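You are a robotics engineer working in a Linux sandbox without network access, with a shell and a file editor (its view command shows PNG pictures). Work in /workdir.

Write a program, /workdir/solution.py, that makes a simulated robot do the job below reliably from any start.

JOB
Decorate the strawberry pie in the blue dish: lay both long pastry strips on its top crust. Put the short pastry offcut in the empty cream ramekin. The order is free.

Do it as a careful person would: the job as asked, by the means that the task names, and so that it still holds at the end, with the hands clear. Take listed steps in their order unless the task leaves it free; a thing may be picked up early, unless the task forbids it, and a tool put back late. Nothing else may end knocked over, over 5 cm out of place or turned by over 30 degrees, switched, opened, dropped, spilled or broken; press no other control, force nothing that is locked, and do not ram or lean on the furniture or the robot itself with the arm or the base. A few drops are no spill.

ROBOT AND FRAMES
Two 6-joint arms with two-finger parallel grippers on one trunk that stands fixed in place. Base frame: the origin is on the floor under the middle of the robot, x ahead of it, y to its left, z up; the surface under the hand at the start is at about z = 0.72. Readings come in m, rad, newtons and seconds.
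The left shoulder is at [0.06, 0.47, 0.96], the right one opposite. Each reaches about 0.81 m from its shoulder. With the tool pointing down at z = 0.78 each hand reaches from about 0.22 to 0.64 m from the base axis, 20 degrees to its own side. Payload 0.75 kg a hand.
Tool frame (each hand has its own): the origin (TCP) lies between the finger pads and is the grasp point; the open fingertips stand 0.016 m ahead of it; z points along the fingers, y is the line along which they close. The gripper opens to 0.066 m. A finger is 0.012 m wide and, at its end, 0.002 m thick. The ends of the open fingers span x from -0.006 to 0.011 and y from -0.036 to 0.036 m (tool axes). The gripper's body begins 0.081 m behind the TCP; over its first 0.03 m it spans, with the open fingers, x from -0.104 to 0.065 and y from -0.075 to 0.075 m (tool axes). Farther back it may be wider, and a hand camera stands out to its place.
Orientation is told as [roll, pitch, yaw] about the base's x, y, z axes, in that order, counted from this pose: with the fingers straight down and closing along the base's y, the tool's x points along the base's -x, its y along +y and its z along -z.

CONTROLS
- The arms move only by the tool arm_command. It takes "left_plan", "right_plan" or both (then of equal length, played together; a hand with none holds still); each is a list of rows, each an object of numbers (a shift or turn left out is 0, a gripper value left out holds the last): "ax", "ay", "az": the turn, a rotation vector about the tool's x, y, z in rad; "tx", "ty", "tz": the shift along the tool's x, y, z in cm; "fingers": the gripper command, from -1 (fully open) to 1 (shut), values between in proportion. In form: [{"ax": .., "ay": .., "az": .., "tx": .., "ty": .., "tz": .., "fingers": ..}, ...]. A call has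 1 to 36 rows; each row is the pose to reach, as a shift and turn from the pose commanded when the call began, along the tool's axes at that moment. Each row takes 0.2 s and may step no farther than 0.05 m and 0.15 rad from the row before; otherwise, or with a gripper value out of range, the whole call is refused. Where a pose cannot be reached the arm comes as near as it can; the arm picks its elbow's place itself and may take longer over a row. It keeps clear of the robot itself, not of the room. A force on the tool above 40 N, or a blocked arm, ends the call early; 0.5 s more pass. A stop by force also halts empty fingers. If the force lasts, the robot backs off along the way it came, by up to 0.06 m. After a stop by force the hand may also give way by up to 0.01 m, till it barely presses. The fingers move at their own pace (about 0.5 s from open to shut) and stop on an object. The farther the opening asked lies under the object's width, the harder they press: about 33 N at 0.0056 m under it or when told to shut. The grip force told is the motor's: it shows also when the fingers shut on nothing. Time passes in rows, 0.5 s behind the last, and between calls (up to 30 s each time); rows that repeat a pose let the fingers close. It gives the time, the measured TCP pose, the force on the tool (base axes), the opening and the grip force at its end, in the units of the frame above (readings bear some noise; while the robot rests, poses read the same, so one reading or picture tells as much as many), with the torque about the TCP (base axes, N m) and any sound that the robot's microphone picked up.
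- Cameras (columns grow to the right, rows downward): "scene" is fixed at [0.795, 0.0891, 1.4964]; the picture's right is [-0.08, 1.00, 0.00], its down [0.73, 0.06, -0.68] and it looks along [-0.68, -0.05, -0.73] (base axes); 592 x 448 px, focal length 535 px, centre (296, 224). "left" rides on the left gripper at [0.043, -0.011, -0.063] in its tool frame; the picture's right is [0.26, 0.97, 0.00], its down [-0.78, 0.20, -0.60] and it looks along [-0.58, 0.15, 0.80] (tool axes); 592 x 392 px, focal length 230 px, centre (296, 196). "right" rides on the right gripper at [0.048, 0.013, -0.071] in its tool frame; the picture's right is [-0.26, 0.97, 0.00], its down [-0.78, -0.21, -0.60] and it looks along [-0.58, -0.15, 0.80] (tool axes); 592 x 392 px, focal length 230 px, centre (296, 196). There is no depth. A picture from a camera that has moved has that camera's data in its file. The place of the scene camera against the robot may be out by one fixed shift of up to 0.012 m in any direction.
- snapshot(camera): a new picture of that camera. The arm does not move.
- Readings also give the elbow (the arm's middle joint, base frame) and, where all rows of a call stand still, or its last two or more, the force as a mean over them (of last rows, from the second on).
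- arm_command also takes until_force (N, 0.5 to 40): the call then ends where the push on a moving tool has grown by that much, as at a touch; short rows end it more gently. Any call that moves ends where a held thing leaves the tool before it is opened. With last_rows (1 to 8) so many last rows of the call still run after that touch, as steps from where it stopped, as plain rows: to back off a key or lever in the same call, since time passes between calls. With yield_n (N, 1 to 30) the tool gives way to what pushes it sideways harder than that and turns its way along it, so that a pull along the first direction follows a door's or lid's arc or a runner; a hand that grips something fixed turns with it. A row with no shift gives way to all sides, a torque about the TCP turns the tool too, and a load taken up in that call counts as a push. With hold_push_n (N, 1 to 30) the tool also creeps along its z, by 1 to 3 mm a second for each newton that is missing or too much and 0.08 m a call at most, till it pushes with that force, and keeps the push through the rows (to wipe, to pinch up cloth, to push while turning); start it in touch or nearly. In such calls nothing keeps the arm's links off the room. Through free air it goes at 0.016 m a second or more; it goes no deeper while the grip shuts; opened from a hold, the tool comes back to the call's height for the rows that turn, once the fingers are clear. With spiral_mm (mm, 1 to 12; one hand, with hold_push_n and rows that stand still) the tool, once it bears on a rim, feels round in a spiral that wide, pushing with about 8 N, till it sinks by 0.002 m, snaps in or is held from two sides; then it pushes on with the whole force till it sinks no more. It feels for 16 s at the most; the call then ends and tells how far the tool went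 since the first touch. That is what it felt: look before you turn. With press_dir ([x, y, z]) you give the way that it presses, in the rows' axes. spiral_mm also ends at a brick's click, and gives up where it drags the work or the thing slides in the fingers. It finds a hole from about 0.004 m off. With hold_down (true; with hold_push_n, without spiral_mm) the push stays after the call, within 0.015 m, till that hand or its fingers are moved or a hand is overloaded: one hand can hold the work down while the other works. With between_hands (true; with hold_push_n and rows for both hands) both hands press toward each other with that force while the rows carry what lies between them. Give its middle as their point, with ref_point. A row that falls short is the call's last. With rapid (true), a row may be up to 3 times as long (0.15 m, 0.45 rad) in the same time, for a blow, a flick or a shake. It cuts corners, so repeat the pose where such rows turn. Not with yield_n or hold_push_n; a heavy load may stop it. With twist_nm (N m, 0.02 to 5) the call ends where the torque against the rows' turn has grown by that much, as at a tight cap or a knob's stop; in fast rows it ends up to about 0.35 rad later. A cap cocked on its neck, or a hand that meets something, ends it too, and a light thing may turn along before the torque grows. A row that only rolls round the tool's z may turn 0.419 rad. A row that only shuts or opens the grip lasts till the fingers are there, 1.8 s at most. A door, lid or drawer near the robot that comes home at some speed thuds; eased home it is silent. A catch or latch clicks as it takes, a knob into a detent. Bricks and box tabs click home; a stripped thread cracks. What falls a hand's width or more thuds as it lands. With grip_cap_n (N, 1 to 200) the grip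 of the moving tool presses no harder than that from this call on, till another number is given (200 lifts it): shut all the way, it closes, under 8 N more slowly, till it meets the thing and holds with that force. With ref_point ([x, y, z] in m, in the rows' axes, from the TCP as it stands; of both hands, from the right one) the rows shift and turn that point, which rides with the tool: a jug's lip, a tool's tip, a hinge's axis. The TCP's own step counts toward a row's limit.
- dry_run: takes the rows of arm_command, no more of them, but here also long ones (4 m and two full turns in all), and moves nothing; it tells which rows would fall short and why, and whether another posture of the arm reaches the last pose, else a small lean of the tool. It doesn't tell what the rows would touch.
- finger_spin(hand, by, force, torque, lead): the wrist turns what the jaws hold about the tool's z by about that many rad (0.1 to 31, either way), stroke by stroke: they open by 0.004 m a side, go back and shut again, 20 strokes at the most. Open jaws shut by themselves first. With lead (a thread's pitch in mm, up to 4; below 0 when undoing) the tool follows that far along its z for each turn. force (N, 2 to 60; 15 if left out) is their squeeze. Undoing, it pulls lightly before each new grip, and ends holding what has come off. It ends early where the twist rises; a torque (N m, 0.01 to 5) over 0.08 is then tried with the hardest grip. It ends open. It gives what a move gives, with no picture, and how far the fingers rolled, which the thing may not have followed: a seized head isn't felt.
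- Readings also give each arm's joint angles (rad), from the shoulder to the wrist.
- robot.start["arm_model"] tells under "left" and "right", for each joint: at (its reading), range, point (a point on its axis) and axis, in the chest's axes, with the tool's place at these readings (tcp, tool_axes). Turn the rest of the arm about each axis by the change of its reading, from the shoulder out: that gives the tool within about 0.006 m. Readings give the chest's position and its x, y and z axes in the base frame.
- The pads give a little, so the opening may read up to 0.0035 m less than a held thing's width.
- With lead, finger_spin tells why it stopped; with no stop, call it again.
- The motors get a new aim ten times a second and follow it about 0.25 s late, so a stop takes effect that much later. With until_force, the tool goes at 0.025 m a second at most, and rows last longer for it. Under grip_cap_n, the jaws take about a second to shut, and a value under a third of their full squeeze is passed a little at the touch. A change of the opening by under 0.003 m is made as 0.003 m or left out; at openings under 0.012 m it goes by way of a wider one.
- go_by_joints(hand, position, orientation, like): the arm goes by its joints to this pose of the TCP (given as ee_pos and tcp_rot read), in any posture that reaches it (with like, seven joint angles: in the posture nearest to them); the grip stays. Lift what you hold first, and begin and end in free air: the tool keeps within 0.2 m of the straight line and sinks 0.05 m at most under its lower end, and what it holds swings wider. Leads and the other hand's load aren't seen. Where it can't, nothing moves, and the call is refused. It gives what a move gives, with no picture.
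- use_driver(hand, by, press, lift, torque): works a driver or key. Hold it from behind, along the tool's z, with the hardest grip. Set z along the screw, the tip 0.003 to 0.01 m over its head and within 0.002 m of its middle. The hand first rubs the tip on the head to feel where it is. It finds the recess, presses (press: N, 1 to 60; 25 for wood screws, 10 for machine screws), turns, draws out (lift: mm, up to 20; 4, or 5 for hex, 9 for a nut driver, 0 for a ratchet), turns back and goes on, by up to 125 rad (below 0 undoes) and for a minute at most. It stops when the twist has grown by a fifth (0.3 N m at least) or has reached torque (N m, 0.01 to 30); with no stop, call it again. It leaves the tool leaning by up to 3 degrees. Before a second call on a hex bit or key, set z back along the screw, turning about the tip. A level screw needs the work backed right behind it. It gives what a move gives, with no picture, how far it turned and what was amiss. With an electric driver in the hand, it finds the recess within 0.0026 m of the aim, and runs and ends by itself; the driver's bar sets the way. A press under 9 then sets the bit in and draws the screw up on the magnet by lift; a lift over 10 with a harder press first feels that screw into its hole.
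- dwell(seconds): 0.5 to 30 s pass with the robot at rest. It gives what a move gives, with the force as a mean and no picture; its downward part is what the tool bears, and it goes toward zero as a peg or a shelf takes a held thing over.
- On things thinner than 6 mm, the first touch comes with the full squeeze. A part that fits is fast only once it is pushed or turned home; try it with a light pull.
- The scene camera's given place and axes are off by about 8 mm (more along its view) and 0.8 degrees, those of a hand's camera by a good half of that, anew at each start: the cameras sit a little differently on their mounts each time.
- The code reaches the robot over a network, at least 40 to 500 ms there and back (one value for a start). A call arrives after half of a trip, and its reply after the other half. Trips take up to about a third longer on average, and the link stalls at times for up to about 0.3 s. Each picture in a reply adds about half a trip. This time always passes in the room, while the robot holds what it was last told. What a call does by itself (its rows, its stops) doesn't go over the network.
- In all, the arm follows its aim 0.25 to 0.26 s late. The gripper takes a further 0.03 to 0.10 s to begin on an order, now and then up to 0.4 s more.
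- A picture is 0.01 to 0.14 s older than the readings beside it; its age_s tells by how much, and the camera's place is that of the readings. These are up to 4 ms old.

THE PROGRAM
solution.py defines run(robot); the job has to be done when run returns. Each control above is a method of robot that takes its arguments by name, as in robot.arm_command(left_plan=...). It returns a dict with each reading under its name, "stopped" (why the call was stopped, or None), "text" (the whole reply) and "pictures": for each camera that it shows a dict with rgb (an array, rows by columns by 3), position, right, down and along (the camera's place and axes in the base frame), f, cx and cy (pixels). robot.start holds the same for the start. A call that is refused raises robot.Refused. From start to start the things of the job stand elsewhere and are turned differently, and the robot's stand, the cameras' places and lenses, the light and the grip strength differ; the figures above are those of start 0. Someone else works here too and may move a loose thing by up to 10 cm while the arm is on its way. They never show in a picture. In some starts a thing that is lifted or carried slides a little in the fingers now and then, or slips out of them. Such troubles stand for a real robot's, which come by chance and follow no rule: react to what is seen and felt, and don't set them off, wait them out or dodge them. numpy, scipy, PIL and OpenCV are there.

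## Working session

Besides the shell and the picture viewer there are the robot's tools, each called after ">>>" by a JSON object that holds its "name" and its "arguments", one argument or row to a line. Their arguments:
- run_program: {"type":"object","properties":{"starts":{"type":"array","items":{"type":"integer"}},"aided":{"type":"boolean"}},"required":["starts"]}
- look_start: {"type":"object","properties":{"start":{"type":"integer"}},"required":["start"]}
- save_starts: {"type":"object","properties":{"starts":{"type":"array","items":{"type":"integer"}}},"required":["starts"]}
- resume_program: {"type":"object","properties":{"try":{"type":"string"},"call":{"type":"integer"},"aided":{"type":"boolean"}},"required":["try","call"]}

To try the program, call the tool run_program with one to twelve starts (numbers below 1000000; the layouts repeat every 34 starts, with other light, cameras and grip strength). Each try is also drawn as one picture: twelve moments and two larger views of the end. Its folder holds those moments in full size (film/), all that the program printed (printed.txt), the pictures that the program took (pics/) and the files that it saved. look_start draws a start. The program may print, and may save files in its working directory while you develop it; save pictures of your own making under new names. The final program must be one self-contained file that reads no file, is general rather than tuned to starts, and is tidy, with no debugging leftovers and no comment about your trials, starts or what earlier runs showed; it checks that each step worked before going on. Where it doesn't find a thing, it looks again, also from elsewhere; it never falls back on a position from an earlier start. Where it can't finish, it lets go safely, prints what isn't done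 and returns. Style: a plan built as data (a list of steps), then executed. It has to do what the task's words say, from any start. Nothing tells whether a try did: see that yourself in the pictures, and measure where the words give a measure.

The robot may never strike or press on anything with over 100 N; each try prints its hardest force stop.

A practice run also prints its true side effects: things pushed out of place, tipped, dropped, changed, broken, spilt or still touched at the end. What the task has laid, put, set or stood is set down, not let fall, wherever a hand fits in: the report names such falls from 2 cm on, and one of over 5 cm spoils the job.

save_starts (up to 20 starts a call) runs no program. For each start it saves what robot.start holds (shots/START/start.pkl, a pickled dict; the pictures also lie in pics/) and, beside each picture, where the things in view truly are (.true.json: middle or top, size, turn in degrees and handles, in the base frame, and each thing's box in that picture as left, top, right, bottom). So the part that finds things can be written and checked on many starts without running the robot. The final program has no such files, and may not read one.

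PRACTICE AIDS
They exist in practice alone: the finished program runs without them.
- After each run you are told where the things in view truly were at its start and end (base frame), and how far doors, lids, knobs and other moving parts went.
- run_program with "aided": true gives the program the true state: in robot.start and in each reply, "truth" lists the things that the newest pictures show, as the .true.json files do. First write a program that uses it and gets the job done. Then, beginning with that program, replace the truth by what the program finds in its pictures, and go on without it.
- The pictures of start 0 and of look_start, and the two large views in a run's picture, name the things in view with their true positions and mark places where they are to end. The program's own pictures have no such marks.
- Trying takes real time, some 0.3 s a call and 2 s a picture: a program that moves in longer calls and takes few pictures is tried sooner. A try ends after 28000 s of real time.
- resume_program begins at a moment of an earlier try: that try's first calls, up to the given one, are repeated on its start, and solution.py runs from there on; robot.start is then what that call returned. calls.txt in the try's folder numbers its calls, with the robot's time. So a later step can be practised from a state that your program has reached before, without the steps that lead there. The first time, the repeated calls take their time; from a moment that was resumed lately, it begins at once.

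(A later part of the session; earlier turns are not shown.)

View /workdir/dev/view/a.png

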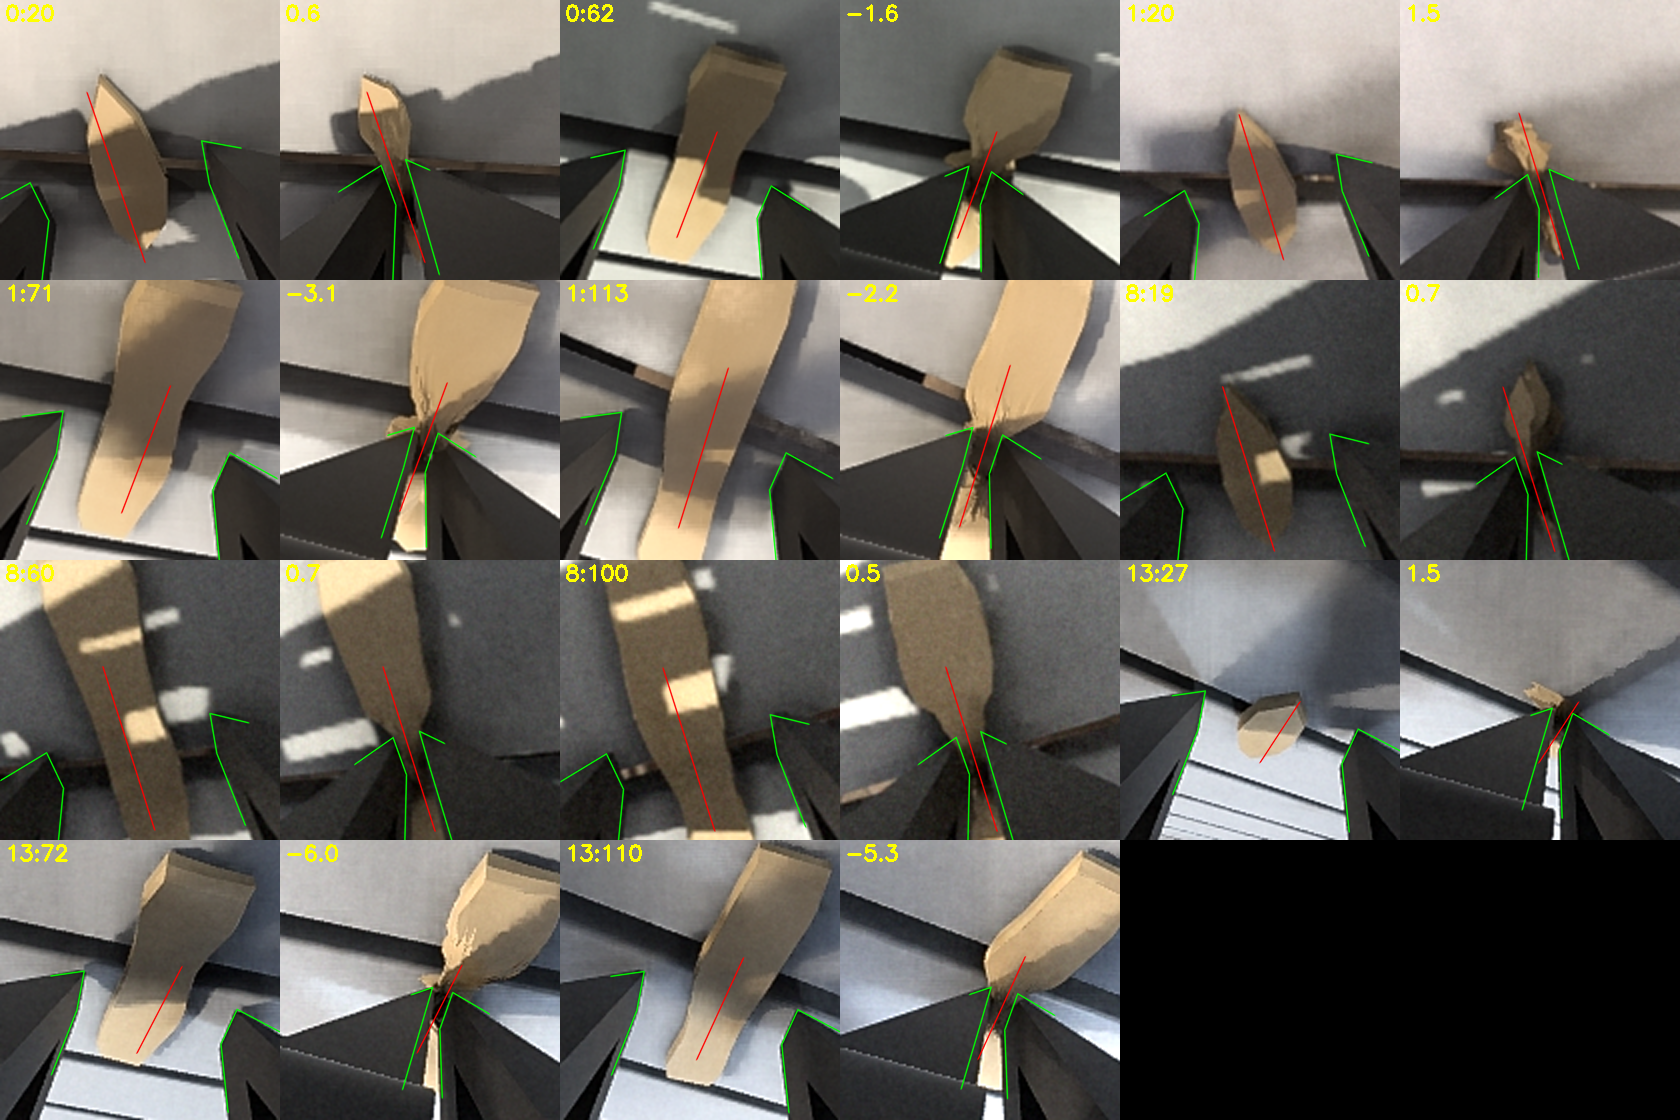

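```bash
cd /workdir && wc -l dev/src/*.py && cat dev/src/a_see.py
```

```text
  315 dev/src/a_see.py
  185 dev/src/b_arm.py
   32 dev/src/bench.py
  209 dev/src/c_job.py
   16 dev/src/v1.py
   23 dev/src/v2.py
   21 dev/src/z_dev.py
  801 total
"""Lay two pastry strips on the pie's top crust and put the offcut in the cream ramekin.

The scene camera gives a rough map, from which a plan (a list of steps) is built. Each step is
steered and checked with the hand's own camera. After the plan, or after a step that failed, the
table is surveyed anew and whatever is still to do is planned again.

Units are metres and radians, in the base frame unless the tool's axes are named.
"""
from dataclasses import dataclass, field, replace

import cv2
import numpy as np
from scipy.ndimage import grey_closing, map_coordinates
from scipy.spatial.transform import Rotation

TABLE = 0.72
PASTRY_TOP = TABLE + 0.003
SLAT_PITCHES = (0.04, 0.065)
TRAVEL_HEIGHT = TABLE + 0.125
WORK_AREA = ((0.14, -0.75), (0.95, 0.75))

UP = np.array([0.0, 0.0, 1.0])
POINTING_DOWN = np.diag([-1.0, 1.0, -1.0])
FULL_OPENING = 0.066
# In the tool's axes: the point between the finger ends, and the edge of one finger end (with y
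# counted outward from its pad).
TIP = np.array([0.003, 0.0, 0.016])
FINGER_EDGE = np.array([[0.0112, 0.0060, 0.0020], [0.0078, 0.0005, 0.0160],
                        [-0.0019, 0.0004, 0.0165], [-0.0096, 0.0026, 0.0005]])


@dataclass(frozen=True)
class Vessel:
    """A round thing that takes pastry; rim and floor are heights in the base frame."""
    name: str
    radius: float
    rim: float
    floor: float
    foot_radius: float  # 0 where the side differs in colour from the top


PIE = Vessel("pie", radius=0.124, rim=TABLE + 0.054, floor=TABLE + 0.055, foot_radius=0.0)
RAMEKIN = Vessel("ramekin", radius=0.0445, rim=TABLE + 0.044, floor=TABLE + 0.006, foot_radius=0.040)


@dataclass
class Piece:
    """A piece of pastry that lies loose; it is clear where bare table was seen all round it."""
    xy: np.ndarray
    angle: float
    length: float
    area: float
    clear: bool = True

    @property
    def kind(self):
        return "strip" if self.length > 0.052 or self.area > 680e-6 else "offcut"


# ------------------------------------------------------------------------------------- geometry

def unit(vectors):
    return vectors / np.linalg.norm(vectors, axis=-1, keepdims=True)


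def direction(angle):
    return np.stack([np.cos(angle), np.sin(angle)], axis=-1)


def wrap(angle, period=2 * np.pi):
    return (angle + period / 2) % period - period / 2


def distance(a, b):
    return np.linalg.norm(np.subtract(a, b), axis=-1)


def turn(vector):
    return Rotation.from_rotvec(vector).as_matrix()


def turn_vector(matrix):
    return Rotation.from_matrix(matrix).as_rotvec()


def at_height(xy, z):
    return np.concatenate([xy, np.full(np.shape(xy)[:-1] + (1,), z)], axis=-1)


def grid(*ranges):
    return np.stack(np.meshgrid(*ranges, indexing="ij"), axis=-1)


def spread(half, step):
    return np.arange(-round(half / step), round(half / step) + 1) * step


def around(xy, half):
    return np.asarray(xy) - half, np.asarray(xy) + half


def cells_of(area, step):
    (x0, y0), (x1, y1) = area
    return grid(np.arange(x0, x1, step), np.arange(y0, y1, step))


def disc(diameter, step):
    size = int(diameter / step) | 1
    return cv2.getStructuringElement(cv2.MORPH_ELLIPSE, (size, size))


# --------------------------------------------------------------------------------------- seeing

class View:
    """A picture with its camera's pose, split into lightness, yellowness and redness."""

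    def __init__(self, picture):
        self.rgb = np.asarray(picture["rgb"], np.uint8)
        self.position = np.array(picture["position"], float)
        self.axes = np.column_stack([picture[name] for name in ("right", "down", "along")])
        self.focal = picture["f"]
        self.centre = np.array([picture["cx"], picture["cy"]]) - 0.5
        smooth = cv2.GaussianBlur(self.rgb.astype(np.float32), (0, 0), 0.7)
        red, green, blue = cv2.split(np.log(smooth + 10))
        self.light = smooth.mean(axis=2) / max(np.percentile(smooth.mean(axis=2), 95), 1.0)
        self.yellow = green - blue
        self.red = red - green

    def swing(self, rotation, pivot):
        self.position = pivot + rotation @ (self.position - pivot)
        self.axes = rotation @ self.axes

    def pixels(self, points):
        local = (points - self.position) @ self.axes
        return self.centre + self.focal * local[..., :2] / np.maximum(local[..., 2:], 1e-4)

    def rays(self, pixels):
        return unit(at_height((pixels - self.centre) / self.focal, 1.0) @ self.axes.T)

    def sample(self, image, points, outside=0.0):
        return read_pixels(image, self.pixels(points), outside)


def read_pixels(image, pixels, outside=0.0):
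    return map_coordinates(image, [pixels[..., 1], pixels[..., 0]], order=1, cval=outside)


def fit_camera_mount(view, tcp, axes, opening):
    """Find how far a hand camera sits from its told place, from where it sees the finger ends.

    Returns the shift in the tool's axes and how clearly the fingers stood out (0 to 1).
    """
    shares = np.linspace(0.1, 0.9, 9)[:, None]
    points, normals = [], []
    for side in (-1, 1):
        edge = tcp + ((FINGER_EDGE + [0, opening / 2, 0]) * [1, side, 1]) @ axes.T
        for start, end in zip(edge, edge[1:]):
            along = unit(view.pixels(end) - view.pixels(start))
            points.extend(start + shares * (end - start))
            normals.extend([side * np.array([-along[1], along[0]])] * len(shares))
    points, normals = np.array(points), np.array(normals)
    shade = np.log(view.light + 0.05)
    best = np.zeros(3)
    for half, step, band in ((0.012, 0.001, 2.5), (0.0015, 0.00025, 1.2)):
        across = spread(half, step)
        shifts = best + grid(across, across, 2 * across).reshape(-1, 3) @ view.axes.T
        pixels = view.pixels(points - shifts[:, None])
        contrast = read_pixels(shade, pixels + band * normals) - read_pixels(shade, pixels - band * normals)
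        scores = np.tanh(contrast).mean(axis=1)
        best = shifts[scores.argmax()]
    return axes.T @ best, scores.max()


def fit_table_tilt(view):
    """Return the turn that makes the table level in this view, or None if too little of it shows.

    The gaps between the slats are parallel, which gives the slope along them, and evenly
    spaced, which gives the slope across them.
    """
    lines = cv2.createLineSegmentDetector().detect(cv2.cvtColor(view.rgb, cv2.COLOR_RGB2GRAY))[0]
    if lines is None:
        return None
    ends = lines.reshape(-1, 2, 2)
    rays = view.rays(ends)
    lengths, middles = distance(ends[:, 0], ends[:, 1]), unit(rays.sum(axis=1))
    height = view.position[2] - TABLE
    near = (lengths > 18) & (-middles[:, 2] > height / np.hypot(height, 0.38))
    if near.sum() < 12:
        return None
    lengths, middles, normals = lengths[near], middles[near], unit(np.cross(rays[near, 0], rays[near, 1]))

    def agreement(ways):
        miss = (ways @ normals.T) / np.sqrt(1.001 - (ways @ middles.T) ** 2)
        return np.exp(-(miss / 0.012) ** 2)

    bearing, slope = grid(np.arange(0, np.pi, 0.009), spread(0.2, 0.009)).reshape(-1, 2).T
    ways = unit(np.column_stack([direction(bearing), slope]))
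    along = ways[(agreement(ways) @ lengths).argmax()]
    for _ in range(4):
        along = np.linalg.eigh((normals.T * agreement(along) * lengths ** 2) @ normals)[1][:, 0]
    gaps = agreement(along) > 0.2
    if gaps.sum() < 12 or lengths[gaps].sum() < 1500:
        return None

    across = unit(np.cross(UP, along))
    up = np.cross(along, across)
    angles = np.arctan2(middles[gaps] @ across, -middles[gaps] @ up)
    dark_side = np.sign(np.cross(normals[gaps], middles[gaps]) @ along)
    weights = np.sqrt(lengths[gaps]) / np.sqrt(lengths[gaps]).sum()
    slope, pitch = grid(spread(0.2, 0.002), np.geomspace(*SLAT_PITCHES, 150)).reshape(-1, 2).T
    phases = np.exp(2j * np.pi * height * np.tan(angles - slope[:, None]) / pitch[:, None])
    evenness = sum(np.abs(phases @ (weights * (dark_side == side))) for side in (-1, 1))
    if evenness.max() < 0.85:
        return None
    slope = slope[evenness.argmax()]
    return turn(np.cross(up * np.cos(slope) - across * np.sin(slope), UP))


def room_from_gaps(view, places):
    """Tell how far each of some neighbouring places lies from the middle of a gap between slats."""
    middle, steps = places.mean(axis=0), spread(0.1, 0.001)
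    ways = direction(np.radians(np.arange(0, 180, 1.5)))
    frames = np.stack([ways, ways[:, ::-1] * [-1, 1]], axis=1)
    points = middle + grid(steps, spread(0.08, 0.008)) @ frames[:, None]
    shade = np.log(view.sample(view.light, at_height(points, TABLE)) + 0.05)
    depths = np.minimum(grey_closing(shade, (1, 13, 1)) - shade, 0.7).mean(axis=2)
    best = depths.var(axis=1).argmax()
    pitches = np.linspace(*SLAT_PITCHES, 100)
    waves = np.exp(2j * np.pi * steps / pitches[:, None]) @ np.maximum(depths[best] - np.median(depths[best]), 0) ** 2
    pitch, wave = pitches[abs(waves).argmax()], waves[abs(waves).argmax()]
    return abs(wrap((places - middle) @ ways[best] - np.angle(wave) / (2 * np.pi) * pitch, pitch))


def find_pieces(view, area, step):
    """Find the loose pastry in an area: small patches, yellower than the plain top around them."""
    cells = cells_of(area, step)
    points = at_height(cells, PASTRY_TOP)
    light, yellow, red = (view.sample(image, points) for image in (view.light, view.yellow, view.red))
    seen = light > 0.16
    if not seen.any():
        return []
    usual = np.median(yellow[seen])
    coded = np.clip(np.where(seen, yellow - usual, 0) * 400 + 128, 0, 255).astype(np.uint8)
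    ground = usual + (cv2.medianBlur(coded, int(0.05 / step) | 1).astype(float) - 128) / 400
    excess = yellow - ground
    pastry = (seen & (excess > 0.09) & (red < 0.35)).astype(np.uint8)
    cores = cv2.morphologyEx(pastry, cv2.MORPH_OPEN, disc(0.005, step))
    count, labels = cv2.connectedComponents(pastry & cv2.dilate(cores, disc(0.018, step)))
    pieces = []
    for label in range(1, count):
        patch = (labels == label) & (cores > 0)
        size = patch.sum() * step ** 2
        if not 200e-6 < size < 1600e-6:
            continue
        offsets = cells[patch] - cells[patch].mean(axis=0)
        axis = np.linalg.eigh(offsets.T @ offsets)[1][:, 1]
        length, width = np.ptp(offsets @ axis) + step, np.ptp(offsets @ [-axis[1], axis[0]]) + step
        if not 0.016 < length < 0.095 or width > 0.032 or size < 0.007 * length:
            continue
        halo = [cv2.dilate(patch.astype(np.uint8), disc(span, step)) > 0 for span in (0.008, 0.028)]
        ring = halo[1] & ~halo[0]
        plain = ring & seen & (yellow < np.median(yellow[patch]) - 0.08) & (red < np.median(red[patch]) + 0.1)
        if plain.sum() > max(0.8 * (ring & seen).sum(), 0.3 * ring.sum()) and np.median(excess[patch]) > 0.115:
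            on_table = 0.9 < np.median(light[ring]) / np.median(light[patch]) < 1.3
            pieces.append(Piece(cells[patch].mean(axis=0), np.arctan2(axis[1], axis[0]), length, size,
                                clear=on_table and plain.sum() > 0.92 * ring.sum()))
    return pieces


def find_bare_table(view, near, step):
    """Return the places around a piece of pastry that have 5 cm of bare table on every side."""
    cells = cells_of(around(near, 0.4), step)
    points = at_height(cells, TABLE)
    light, yellow, red = (view.sample(image, points) for image in (view.light, view.yellow, view.red))
    sample = (abs(distance(cells, near) - 0.04) < 0.015) & (light > 0.16)
    bare = (light > 0.45 * np.median(light[sample])) & (yellow < np.median(yellow[sample]) + 0.06) \
        & (red < np.median(red[sample]) + 0.06)
    bare = cv2.morphologyEx(bare.astype(np.uint8), cv2.MORPH_CLOSE, disc(0.016, step))
    return cells[cv2.erode(bare, disc(0.1, step), borderValue=0) > 0]


def pastry_at_tips(view, tcp, axes):
    """Tell what share of the space just behind the finger ends shows pastry against the table."""
    points = tcp + grid(np.linspace(0.008, 0.016, 9), spread(0.002, 0.001), [0.015]).reshape(-1, 3) @ axes.T
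    table = np.median(view.yellow[view.light > 0.7])
    return np.mean(view.sample(view.yellow, points) > table + 0.1)


def outline_scores(view, vessel, centres, band):
    """Tell for each centre how well a yellowish outline of the vessel's shape stands there."""
    normals = direction(np.linspace(0, 2 * np.pi, 48, endpoint=False))
    edge = centres[:, None] + vessel.radius * normals
    if vessel.foot_radius:
        eye, scale = view.position[:2], (view.position[2] - vessel.rim) / (view.position[2] - TABLE)
        foot = eye + (centres[:, None] + vessel.foot_radius * normals - eye) * scale
        edge = np.where(((foot - edge) * normals).sum(axis=-1, keepdims=True) > 0, foot, edge)
    lit = np.where((view.light > 0.2) & (view.red < 0.35), view.yellow, np.nan)
    surroundings = lit if vessel.foot_radius else view.yellow
    inside, middle, outside = (view.sample(image, at_height(edge + offset * normals, vessel.rim), np.nan)
                               for image, offset in ((lit, -band), (lit, -0.5 * vessel.radius), (surroundings, band)))
    contrast = np.tanh((np.fmin(inside, middle + 0.03) - outside) / 0.12)
    seen = ~np.isnan(inside + outside)
    return np.where(seen, contrast, 0).sum(axis=1) / np.maximum(seen.sum(axis=1), 0.35 * len(normals)) \
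        * (0.7 + 0.3 * seen.mean(axis=1))


def find_vessel(view, vessel, area):
    """Return the middle of the pie or the ramekin within an area, or None."""
    band = 0.003 + 0.05 * vessel.radius
    centres = cells_of(area, 0.006).reshape(-1, 2)
    best = centres[outline_scores(view, vessel, centres, band + 0.002).argmax()]
    centres = cells_of(around(best, 0.008), 0.001).reshape(-1, 2)
    scores = outline_scores(view, vessel, centres, band)
    top = scores > scores.max() - 0.03
    return centres[top].mean(axis=0) if scores.max() > 0.45 else None
```

```bash
cd /workdir && cat dev/src/b_arm.py && cat dev/src/c_job.py
```

```text
# ------------------------------------------------------------------------------------- reaching

SHOULDERS = {"left": np.array([0.06, 0.47, 0.96]), "right": np.array([0.06, -0.47, 0.96])}
PARKING = {"left": np.array([0.27, 0.40, 0.97]), "right": np.array([0.27, -0.40, 0.97])}
PLATFORM_FRONT, PLATFORM_TOP = 0.18, 0.833
EASY_REACH, FULL_REACH = 0.53, 0.592
# In the tool's axes: the wrist, and the outermost corners of the gripper's body.
WRIST = np.array([0.0, 0.0, -0.2])
BODY = np.array([[x, side * y, z] for side in (-1, 1) for x, y, z in (
    (0.03, 0.075, -0.075), (-0.03, 0.075, -0.075), (0.065, 0.025, -0.07), (-0.12, 0.025, -0.081))])
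HEADINGS = np.radians(np.arange(0, 360, 10))
LEANS = np.radians(np.arange(-21, 46, 3))


@dataclass(frozen=True)
class Stance:
    """How a hand stands: the fingers close across the heading and lean forward along it."""
    heading: float
    lean: float
    strain: float = 0.0


def tool_axes(heading, lean):
    angles = np.stack(np.broadcast_arrays(np.negative(lean), heading), axis=-1)
    return Rotation.from_euler("yz", angles).as_matrix() @ POINTING_DOWN


def bearing(hand, xy):
    offset = np.asarray(xy)[..., :2] - SHOULDERS[hand][:2]
    return np.arctan2(offset[..., 1], offset[..., 0])


def strain(hand, tip, headings, leans, vessels):
    """Rate how hard stances are at a place: 0 is easy, infinite is out of reach or in collision."""
    axes = tool_axes(headings, leans)
    reach = distance(tip + axes @ (WRIST - TIP), SHOULDERS[hand])
    roll = abs(wrap(headings - bearing(hand, tip)))
    body = tip + (BODY - TIP) @ axes.transpose(0, 2, 1)
    room = np.minimum(body[..., 2] - TABLE, np.maximum(body[..., 0] - PLATFORM_FRONT, body[..., 2] - PLATFORM_TOP))
    for vessel, xy in vessels.items():
        room = np.minimum(room, np.maximum(distance(body[..., :2], xy) - vessel.radius - 0.015,
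                                           body[..., 2] - vessel.rim - 0.013))
    room = room.min(axis=1)
    cost = (np.maximum(reach - EASY_REACH, 0) / 0.03) ** 2 + (leans / 0.2) ** 2 + (roll / 2) ** 2 \
        + (np.maximum(0.03 - room, 0) / 0.01) ** 2
    return np.where((reach < FULL_REACH) & (room > 0.004) & (roll < 2.6), cost, np.inf)


def best_stance(hand, tip, vessels, headings=HEADINGS, penalties=0.0):
    """Choose the easiest stance at a place from among some headings, each with its penalty."""
    index, leans = grid(np.arange(len(headings)), LEANS).reshape(-1, 2).T
    headings, penalties = (np.broadcast_to(values, len(headings))[index.astype(int)] for values in (headings, penalties))
    costs = strain(hand, tip, headings, leans, vessels) + penalties
    best, outward = costs.argmin(), bearing(hand, tip)
    return Stance(outward + wrap(headings[best] - outward), leans[best], costs[best])


def gripping_stance(hand, piece, vessels):
    """Choose the stance for taking a piece across its width; the short offcut allows some skew."""
    skews = np.radians([-20, -10, 0, 10, 20] if piece.kind == "offcut" else [0])
    headings = np.concatenate([piece.angle + skews, piece.angle + np.pi + skews])
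    return best_stance(hand, at_height(piece.xy, TABLE), vessels, headings, np.tile((skews / 0.2) ** 2, 2))


class Setback(Exception):
    """A step did not work, so the table has to be surveyed again."""


class Arm:
    """One arm with its hand and camera. The joints are soft, so every move goes by the readings."""

    def __init__(self, robot, hand):
        self.robot, self.hand = robot, hand
        self.reading = robot.start
        self.error = np.eye(3)
        self.stance = Stance(0.0, 0.0)
        self.home = self.tip
        self.load = None
        self.lost_load = False
        shift, quality = fit_camera_mount(View(robot.start["pictures"][hand]), self.tcp, self.axes, self.opening)
        self.mount = shift if quality > 0.35 else np.zeros(3)
        self.look(robot.start["pictures"][hand])

    @property
    def tcp(self):
        return np.array(self.reading[f"{self.hand}_ee_pos"])

    @property
    def read_axes(self):
        return Rotation.from_euler("xyz", self.reading[f"{self.hand}_tcp_rot"]).as_matrix() @ POINTING_DOWN

    @property
    def axes(self):
        """The tool's true axes: the read ones, with the error that the camera has shown."""
        return self.read_axes @ self.error

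    @property
    def tip(self):
        return self.tcp + self.axes @ TIP

    @property
    def opening(self):
        return self.reading[f"{self.hand}_gripper_width"]

    def look(self, picture=None, level=True):
        """Take a picture, and level both it and the tool's axes by the table where that shows."""
        view = View(picture or self.robot.snapshot(camera=self.hand)["pictures"][self.hand])
        view.position += self.read_axes @ self.mount
        view.swing(self.axes @ self.read_axes.T, self.tcp)
        tilt = fit_table_tilt(view) if level else None
        if tilt is not None:
            error = self.read_axes.T @ tilt @ self.axes
            if np.linalg.norm(turn_vector(error)) < 0.16:
                self.error = error
                view.swing(tilt, self.tcp)
        return view

    def command(self, shift=(0, 0, 0), twist=(0, 0, 0), pace=0.03, opening=None, rest=0):
        """Shift the aim (base axes) and turn it (tool axes) by at most `pace` in each row."""
        shift = self.read_axes.T @ shift
        count = max(1, np.linalg.norm(shift) / pace, np.linalg.norm(twist) / min(0.14, 5 * pace))
        count = min(int(np.ceil(count)), 36 - rest)
        rows = [dict(zip(("tx", "ty", "tz", "ax", "ay", "az"), (share * np.r_[100 * shift, twist]).tolist()))
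                for share in np.r_[np.arange(1, count + 1) / count, np.ones(rest)]]
        if opening is not None:
            rows = [dict(row, fingers=float(1 - 2 * opening / FULL_OPENING)) for row in rows]
        self.reading = self.robot.arm_command(**{f"{self.hand}_plan": rows})
        stopped = self.reading["stopped"] or ""
        self.lost_load |= "left the tool" in stopped
        return stopped

    def move(self, tip, stance=None, within=0.01, pace=0.03, opening=None):
        """Take the finger ends straight to a place, and make up for what the soft joints leave."""
        stance = stance or self.stance
        if abs(stance.heading - self.stance.heading) > 2.4:
            halfway = Stance((stance.heading + self.stance.heading) / 2, (stance.lean + self.stance.lean) / 2)
            self.move((tip + self.tip) / 2, halfway, 0.05, pace, opening)
        self.stance = stance
        axes = tool_axes(stance.heading, stance.lean)
        for _ in range(4):
            twist = self.error @ turn_vector(self.axes.T @ axes)
            if distance(tip, self.tip) < within and np.linalg.norm(twist) < 0.02 + 2 * within:
                return
            self.command(tip - axes @ TIP - self.tcp, twist, pace, opening)
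        if distance(tip, self.tip) > within + 0.02:
            raise Setback(f"the {self.hand} hand did not get to {np.round(tip, 2)}")

    def rise(self, height, pace=0.03):
        """Draw the hand back along its fingers, but no more than upward, to at least that height."""
        gain = height - self.tip[2]
        if gain > 0.015:
            back = min(gain, 0.08) * np.tan(self.stance.lean) * direction(self.stance.heading)
            self.move(at_height(self.tip[:2] - back, height), within=0.015, pace=pace)

    def travel(self, tip, stance, pace=0.03, opening=None):
        """Go to a place over the top of everything that stands on the table."""
        self.rise(TRAVEL_HEIGHT, pace)
        if distance(tip[:2], self.tip[:2]) > 0.04 or abs(stance.heading - self.stance.heading) > 0.3:
            self.move(at_height(tip[:2], max(tip[2], TRAVEL_HEIGHT)), stance, 0.025, pace, opening)
        self.move(tip, stance, pace=pace, opening=opening)

    def lower(self, xy, height):
        """Creep down over a place, to a height or till the fingers are held up; tell if they were."""
        axes = tool_axes(self.stance.heading, self.stance.lean)
        stalls = 0
        for _ in range(40):
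            before = self.tip
            if before[2] < height + 0.001:
                break
            sideways = np.clip(0.5 * (xy - before[:2]), -0.003, 0.003) * (stalls == 0)
            down = np.clip(0.5 * (before[2] - max(height, TABLE + 0.003)), 0.002, 0.008)
            self.command(np.r_[sideways, -down], 0.3 * self.error @ turn_vector(self.axes.T @ axes))
            stalls = stalls + 1 if before[2] - self.tip[2] < 0.0005 else 0
            if stalls >= (2 if self.tip[2] < max(height, TABLE) + 0.008 else 12):
                return True
        return False

    def set_opening(self, opening):
        for _ in range(3):
            self.command(opening=opening, rest=1)
            if abs(self.opening - opening) < 0.0022:
                return
        raise Setback(f"the {self.hand} fingers did not get to their opening")


# ---------------------------------------------------------------------------------------- steps

GOALS = {"offcut": RAMEKIN, "strip": PIE}
WANTED = {"offcut": 1, "strip": 2}
PINCH = {"offcut": 0.004, "strip": 0.005}
APPROACH_OPENING, RELEASE_OPENING = 0.034, 0.02
LANE_OFFSET = 0.02
END = 0


@dataclass(frozen=True)
class Step:
    """One entry of the plan: a method of Job, the hand, and the piece or place that it concerns."""
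    action: str
    hand: str
    piece: Piece


@dataclass(frozen=True)
class Load:
    """What a hand holds: the piece as it lay, the stance it was taken in, and how far ahead of
    its middle it is pinched."""
    piece: Piece
    stance: Stance
    offset: float


class Job:
    def __init__(self, robot):
        self.robot = robot
        self.arms = {hand: Arm(robot, hand) for hand in SHOULDERS}
        self.scene = View(robot.start["pictures"]["scene"])
        self.vessels = {}
        self.loose = []
        self.laid = dict.fromkeys(WANTED, 0)
        self.misses = dict.fromkeys(WANTED, 0)
        self.lane_heading = None

    # ---- surveying

    def take_in(self, view):
        """Add to the map what a view shows and the map still lacks."""
        for vessel in (PIE, RAMEKIN):
            if vessel not in self.vessels:
                xy = find_vessel(view, vessel, WORK_AREA)
                if xy is not None:
                    self.vessels[vessel] = xy
        for piece in find_pieces(view, WORK_AREA, 0.0015):
            apart = all(distance(piece.xy, xy) > vessel.radius + 0.01 for vessel, xy in self.vessels.items())
            if piece.clear and apart and all(distance(piece.xy, other.xy) > 0.06 for other in self.loose):
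                self.loose.append(piece)

    def map_is_complete(self):
        return len(self.vessels) == 2 and len(self.loose) + sum(self.laid.values()) >= sum(WANTED.values())

    def survey(self):
        for arm in self.arms.values():
            arm.travel(arm.home, Stance(0.0, 0.0), opening=FULL_OPENING)
        self.scene = View(self.robot.snapshot(camera="scene")["pictures"]["scene"])
        self.vessels, self.loose = {}, []
        self.take_in(self.scene)

    # ---- planning

    def route(self, piece):
        """Return the easiest steps that take a piece to its goal, or none if there is no way."""
        goal = GOALS[piece.kind]
        if goal not in self.vessels:
            return []
        taking = {hand: gripping_stance(hand, piece, self.vessels).strain for hand in self.arms}
        laying = {hand: best_stance(hand, at_height(self.vessels[goal], goal.floor), self.vessels).strain
                  for hand in self.arms}
        hand = min(self.arms, key=lambda hand: taking[hand] + laying[hand])
        if np.isfinite(taking[hand] + laying[hand]):
            return [Step("pick_up", hand, piece), Step("lay_in_goal", hand, piece)]
        giver, taker = min(taking, key=taking.get), min(laying, key=laying.get)
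        passed = self.passing_place(piece, giver, taker) if np.isfinite(taking[giver] + laying[taker]) else None
        if passed is None:
            return []
        return [Step("pick_up", giver, piece), Step("lay_on_table", giver, passed),
                Step("pick_up", taker, passed), Step("lay_in_goal", taker, passed)]

    def passing_place(self, piece, giver, taker):
        """Find how to lay a piece on the bare table so that both hands reach it."""
        spots = find_bare_table(self.scene, piece.xy, 0.004)
        farther = np.maximum(*(distance(spots, shoulder[:2]) for shoulder in SHOULDERS.values()))
        options = [replace(piece, xy=xy, angle=angle)
                   for xy in spots[np.argsort(farther)[:120:6]] for angle in HEADINGS[:len(HEADINGS) // 2]]
        costs = [best_stance(giver, at_height(option.xy, TABLE), self.vessels, [option.angle, option.angle + np.pi]).strain
                 + gripping_stance(taker, option, self.vessels).strain for option in options]
        return options[np.argmin(costs)] if np.isfinite(costs).any() else None

    def plan(self):
        return [step for piece in sorted(self.loose, key=lambda piece: piece.area) for step in self.route(piece)]

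    # ---- acting

    def execute(self, step):
        print(f"{step.action}: {step.piece.kind}, {step.hand} hand")
        for hand, other in self.arms.items():
            if hand != step.hand:
                other.travel(PARKING[hand], Stance(0.0, 0.0))
        getattr(self, step.action)(self.arms[step.hand], step.piece)

    def see_piece(self, arm, piece, half, level=True):
        """Look for a piece near where it was last seen."""
        self.view = arm.look(level=level)
        found = [other for other in find_pieces(self.view, around(piece.xy, half + 0.06), 0.0007)
                 if distance(other.xy, piece.xy) < half and 0.6 < other.area / piece.area < 1.6]
        return min(found, key=lambda other: distance(other.xy, piece.xy), default=None)

    def pick_up(self, arm, piece):
        for height, half in ((0.11, 0.14), (0.04, 0.03)):
            stance = gripping_stance(arm.hand, piece, self.vessels)
            if not np.isfinite(stance.strain):
                raise Setback("the piece is out of reach")
            back = (height * np.tan(stance.lean) + 0.01) * direction(stance.heading)
            arm.travel(at_height(piece.xy - back, TABLE + height), stance, opening=APPROACH_OPENING) if height > 0.1 else \
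                arm.move(at_height(piece.xy - back, TABLE + height), stance, 0.005)
            seen = self.see_piece(arm, piece, half)
            if seen is None:
                raise Setback("the piece is not where it was")
            piece = seen
        offset = END * max(0.0, piece.length / 2 - 0.014) if piece.kind == "strip" else 0.0
        spot = piece.xy + offset * direction(stance.heading)
        arm.move(at_height(spot, TABLE + 0.018), within=0.005, pace=0.015)
        self.see_piece(arm, piece, 0.03, False)
        if not arm.lower(spot, TABLE - 0.01):
            raise Setback("the fingers did not find the table")
        print("  touch", arm.tip, spot)
        arm.command(0.008 * UP)
        arm.look(level=False)
        arm.set_opening(PINCH[piece.kind])
        arm.look(level=False)
        arm.load, arm.lost_load = Load(piece, stance, offset), False
        arm.command(0.05 * UP, pace=0.004)
        arm.look(level=False)
        arm.rise(TRAVEL_HEIGHT, 0.02)
        held = pastry_at_tips(arm.look(), arm.tcp, arm.axes)
        print("  held", held, arm.opening)
        if held < 0.3:
            arm.load = None
            raise Setback("the piece did not come up")

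    def lay_in_goal(self, arm, piece):
        vessel = GOALS[piece.kind]
        xy = self.vessels[vessel]
        for height in (TRAVEL_HEIGHT, TRAVEL_HEIGHT if vessel is PIE else vessel.rim + 0.035):
            if vessel is PIE and self.lane_heading is not None:
                headings = self.lane_heading + np.array([0, np.pi])
            else:
                headings = HEADINGS
            stance = best_stance(arm.hand, at_height(xy, vessel.floor), self.vessels, headings,
                                 (wrap(headings - arm.stance.heading) / 1.5) ** 2)
            arm.move(at_height(xy, height), stance, 0.008, 0.02)
            xy = find_vessel(arm.look(level=vessel is not PIE), vessel, around(xy, 0.14))
            print("  vessel", xy)
            if xy is None:
                raise Setback(f"the {vessel.name} is not where it was")
        if vessel is PIE:
            if self.lane_heading is None:
                self.lane_heading = stance.heading
            xy = xy + LANE_OFFSET * (-1) ** self.laid["strip"] * direction(self.lane_heading + np.pi / 2)
        self.set_down(arm, xy, vessel.floor)
        self.laid[piece.kind] += 1

    def lay_on_table(self, arm, piece):
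        stance = best_stance(arm.hand, at_height(piece.xy, TABLE), self.vessels, [piece.angle, piece.angle + np.pi])
        arm.travel(at_height(piece.xy, TRAVEL_HEIGHT), stance, 0.02)
        self.set_down(arm, piece.xy, TABLE)

    def set_down(self, arm, xy, floor):
        ahead = direction(arm.stance.heading)
        offset = arm.load.offset
        spot = xy + offset * ahead
        if offset:
            hanging = abs(offset) + arm.load.piece.length / 2
            run = hanging - 0.015
            arm.move(at_height(spot - np.sign(offset) * run * ahead, floor + hanging + 0.005), within=0.005, pace=0.01)
            arm.look(level=False)
            arm.command(at_height(spot, floor + 0.014) - arm.tip, pace=0.005)
        else:
            arm.move(at_height(spot, floor + 0.025), within=0.005, pace=0.01)
            arm.look(level=False)
        arm.lower(spot, floor + 0.005 + 0.005 * abs(np.sin(arm.stance.lean)))
        print("  down", arm.tip, spot, arm.lost_load)
        arm.look(level=False)
        arm.set_opening(RELEASE_OPENING)
        arm.load = None
        arm.look(level=False)
        arm.move(arm.tip + 0.06 * UP, pace=0.01)
        arm.look(level=False)


def run(robot):
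    job = Job(robot)
    for _ in range(3):
        try:
            job.survey()
            plan = job.plan()
            if not plan:
                break
            for step in plan:
                job.execute(step)
        except Setback as setback:
            print("setback:", setback)
    print(job.laid)
```

```bash
cd /workdir && cat dev/src/bench.py dev/src/v2.py dev/src/z_dev.py dev/build.sh dev/bench.sh; ls dev; ls -d */ | head -50
```

```text
def _state(arm, name, near):
    r = arm.robot.snapshot(camera=arm.hand)
    T = [t for t in r["truth"] if t["name"] == name]
    if not T: return "--"
    t = min(T, key=lambda t: distance(t["centre"][:2], near)); c = np.array(t["corners"])
    return "z%.0f t%.0f L%.0f" % (t["centre"][2] * 1000 - 720, t["top_z"] * 1000 - 720, distance(c, np.roll(c, 1, 0)).max() * 1000)


def run(robot):
    rng = np.random.default_rng(int(abs(robot.start["left_ee_pos"][0]) * 1e4) + SEED)
    job = Job(robot); job.take_in(job.scene)
    for piece in sorted(job.loose, key=lambda p: p.area):
        if piece.kind not in KINDS: continue
        hand = min(job.arms, key=lambda h: gripping_stance(h, piece, job.vessels).strain + (h == "left") * 0.5)
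        arm = job.arms[hand]; name = "pastry " + piece.kind
        for h, o in job.arms.items():
            if h != hand: o.travel(PARKING[h], Stance(0.0, 0.0))
        stance = gripping_stance(hand, piece, job.vessels)
        V = variant(rng, piece, stance); stance = replace(stance, lean=np.radians(V["lean"]))
        arm.travel(at_height(piece.xy - (0.06 * np.tan(stance.lean)) * direction(stance.heading), TABLE + 0.06), stance, opening=0.028)
        piece = job.see_piece(arm, piece, 0.06) or piece
        offs = spread(0.016, 0.001); room = room_from_gaps(job.view, piece.xy + offs[:, None] * direction(stance.heading))
        V["gap"] = round(offs[room.argmin()] * 1000)
        stance = replace(gripping_stance(hand, piece, job.vessels), lean=stance.lean)
        V["o"] = V["o"](V["gap"])
        arm.move(at_height(piece.xy + V["o"] / 1000 * direction(stance.heading), TABLE + 0.018), stance, within=0.005, pace=0.015)
        piece = job.see_piece(arm, piece, 0.03, False) or piece
        try: print(piece.kind[0], "%.2f" % piece.xy[0], " ".join(f"{k}={v}" for k, v in V.items()), "::", " | ".join(trial(arm, piece, V, lambda: _state(arm, name, piece.xy))))
        except Setback as e: print(e)
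        arm.command(opening=0.06)

SEED = 2; KINDS = ("strip", "offcut")
def variant(rng, piece, stance):
    if piece.kind == "strip": return dict(lean=round(np.degrees(stance.lean)), w=7.0, o=lambda g: g + 13 if g < 0 else g - 13)
    side = int(rng.choice([-1, 1]))
    return dict(lean=round(np.degrees(stance.lean)), w=6.0, o=lambda g: g + 9 * side)
def trial(arm, piece, V, state):
    out = []; ahead = direction(arm.stance.heading); spot = piece.xy + (V["o"] / 1000 + 0.005 * np.sin(arm.stance.lean)) * ahead
    arm.lower(spot, TABLE - 0.01); arm.command(-0.002 * UP); z0 = arm.tip[2]
    arm.command(0.008 * UP)
    arm.set_opening(V["w"] / 1000); out.append("z0 %.1f d%.1f w%.1f " % (z0 * 1000 - 720, (arm.tip[:2] - spot) @ ahead * 1000, arm.opening * 1000) + state())
    arm.move(at_height(spot, TABLE + 0.06), within=0.02, pace=0.01); out.append("up%.0f " % (arm.tip[2] * 1000 - 720) + state())
    side = 0.1 * direction(arm.stance.heading + np.pi / 2) * np.sign(direction(arm.stance.heading + np.pi / 2)[0] * -1)
    arm.command(np.r_[side, 0], pace=0.02, rest=2); arm.command(np.r_[-side, 0], pace=0.02, rest=2); out.append("w%.1f " % (arm.opening * 1000) + state())
    if piece.kind == "strip":
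        arm.move(at_height(spot - np.sign(V["o"]) * 0.03 * ahead, TABLE + 0.042), within=0.006, pace=0.01)
        arm.command(at_height(spot, TABLE + 0.01) - arm.tip, pace=0.005)
    else:
        arm.move(at_height(spot, TABLE + 0.02), within=0.006, pace=0.01)
    arm.lower(arm.tip[:2], z0 + 0.004)
    arm.set_opening(0.024); out.append("open " + state())
    arm.command(0.06 * UP, pace=0.01); out.append("up%.0f " % (arm.tip[2] * 1000 - 720) + state())
    return out


# ---- development recorder
import pickle as _pickle, time as _time, traceback as _tb
np.set_printoptions(precision=4, suppress=True)
class _Rec:
    def __init__(s, r): s.r = r; s.start = r.start; s.Refused = r.Refused; s.log = [("start", None, r.start)]
    def __getattr__(s, n):
        def f(**k):
            r = getattr(s.r, n)(**k)
            tag = "/".join(fr.name for fr in _tb.extract_stack()[:-1] if fr.name not in ("<module>", "run", "execute", "f", "command", "look"))
            s.log.append((n, dict(k, tag=tag), r))
            if r.get("stopped"): print("  STOP", len(s.log) - 1, tag.split("/")[-3:], r["stopped"])
            return r
        return f
_run = run
def run(robot):
    rec = _Rec(robot); t = _time.time()
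    try: _run(rec)
    finally:
        print("calls", len(rec.log), "real", round(_time.time() - t)); _pickle.dump(rec.log, open("log.pkl", "wb"))
#!/bin/bash
cd /workdir/dev/src
cat a_see.py b_arm.py c_job.py > ../core.py
if [ "$1" = final ]; then cp ../core.py /workdir/solution.py; else cat ../core.py z_dev.py > /workdir/solution.py; fi
python3 -m py_compile /workdir/solution.py && wc -l /workdir/solution.py; rm -rf /workdir/__pycache__
#!/bin/bash
cd /workdir/dev/src; cat a_see.py b_arm.py c_job.py bench.py $1.py z_dev.py > /workdir/solution.py; python3 -m py_compile /workdir/solution.py; rm -rf /workdir/__pycache__; date
bench.sh
bp.py
build.sh
col.py
core.py
crops.py
hold.py
lg.py
lib0.py
ov.py
rel.py
sheet.py
slat.py
src
t_bare.py
t_ctr.py
t_feat.py
t_gap.py
t_plan.py
t_see.py
tipcal.py
tipfit.py
util.py
view
dev/
pics/
runs/
shots/
start0/
```

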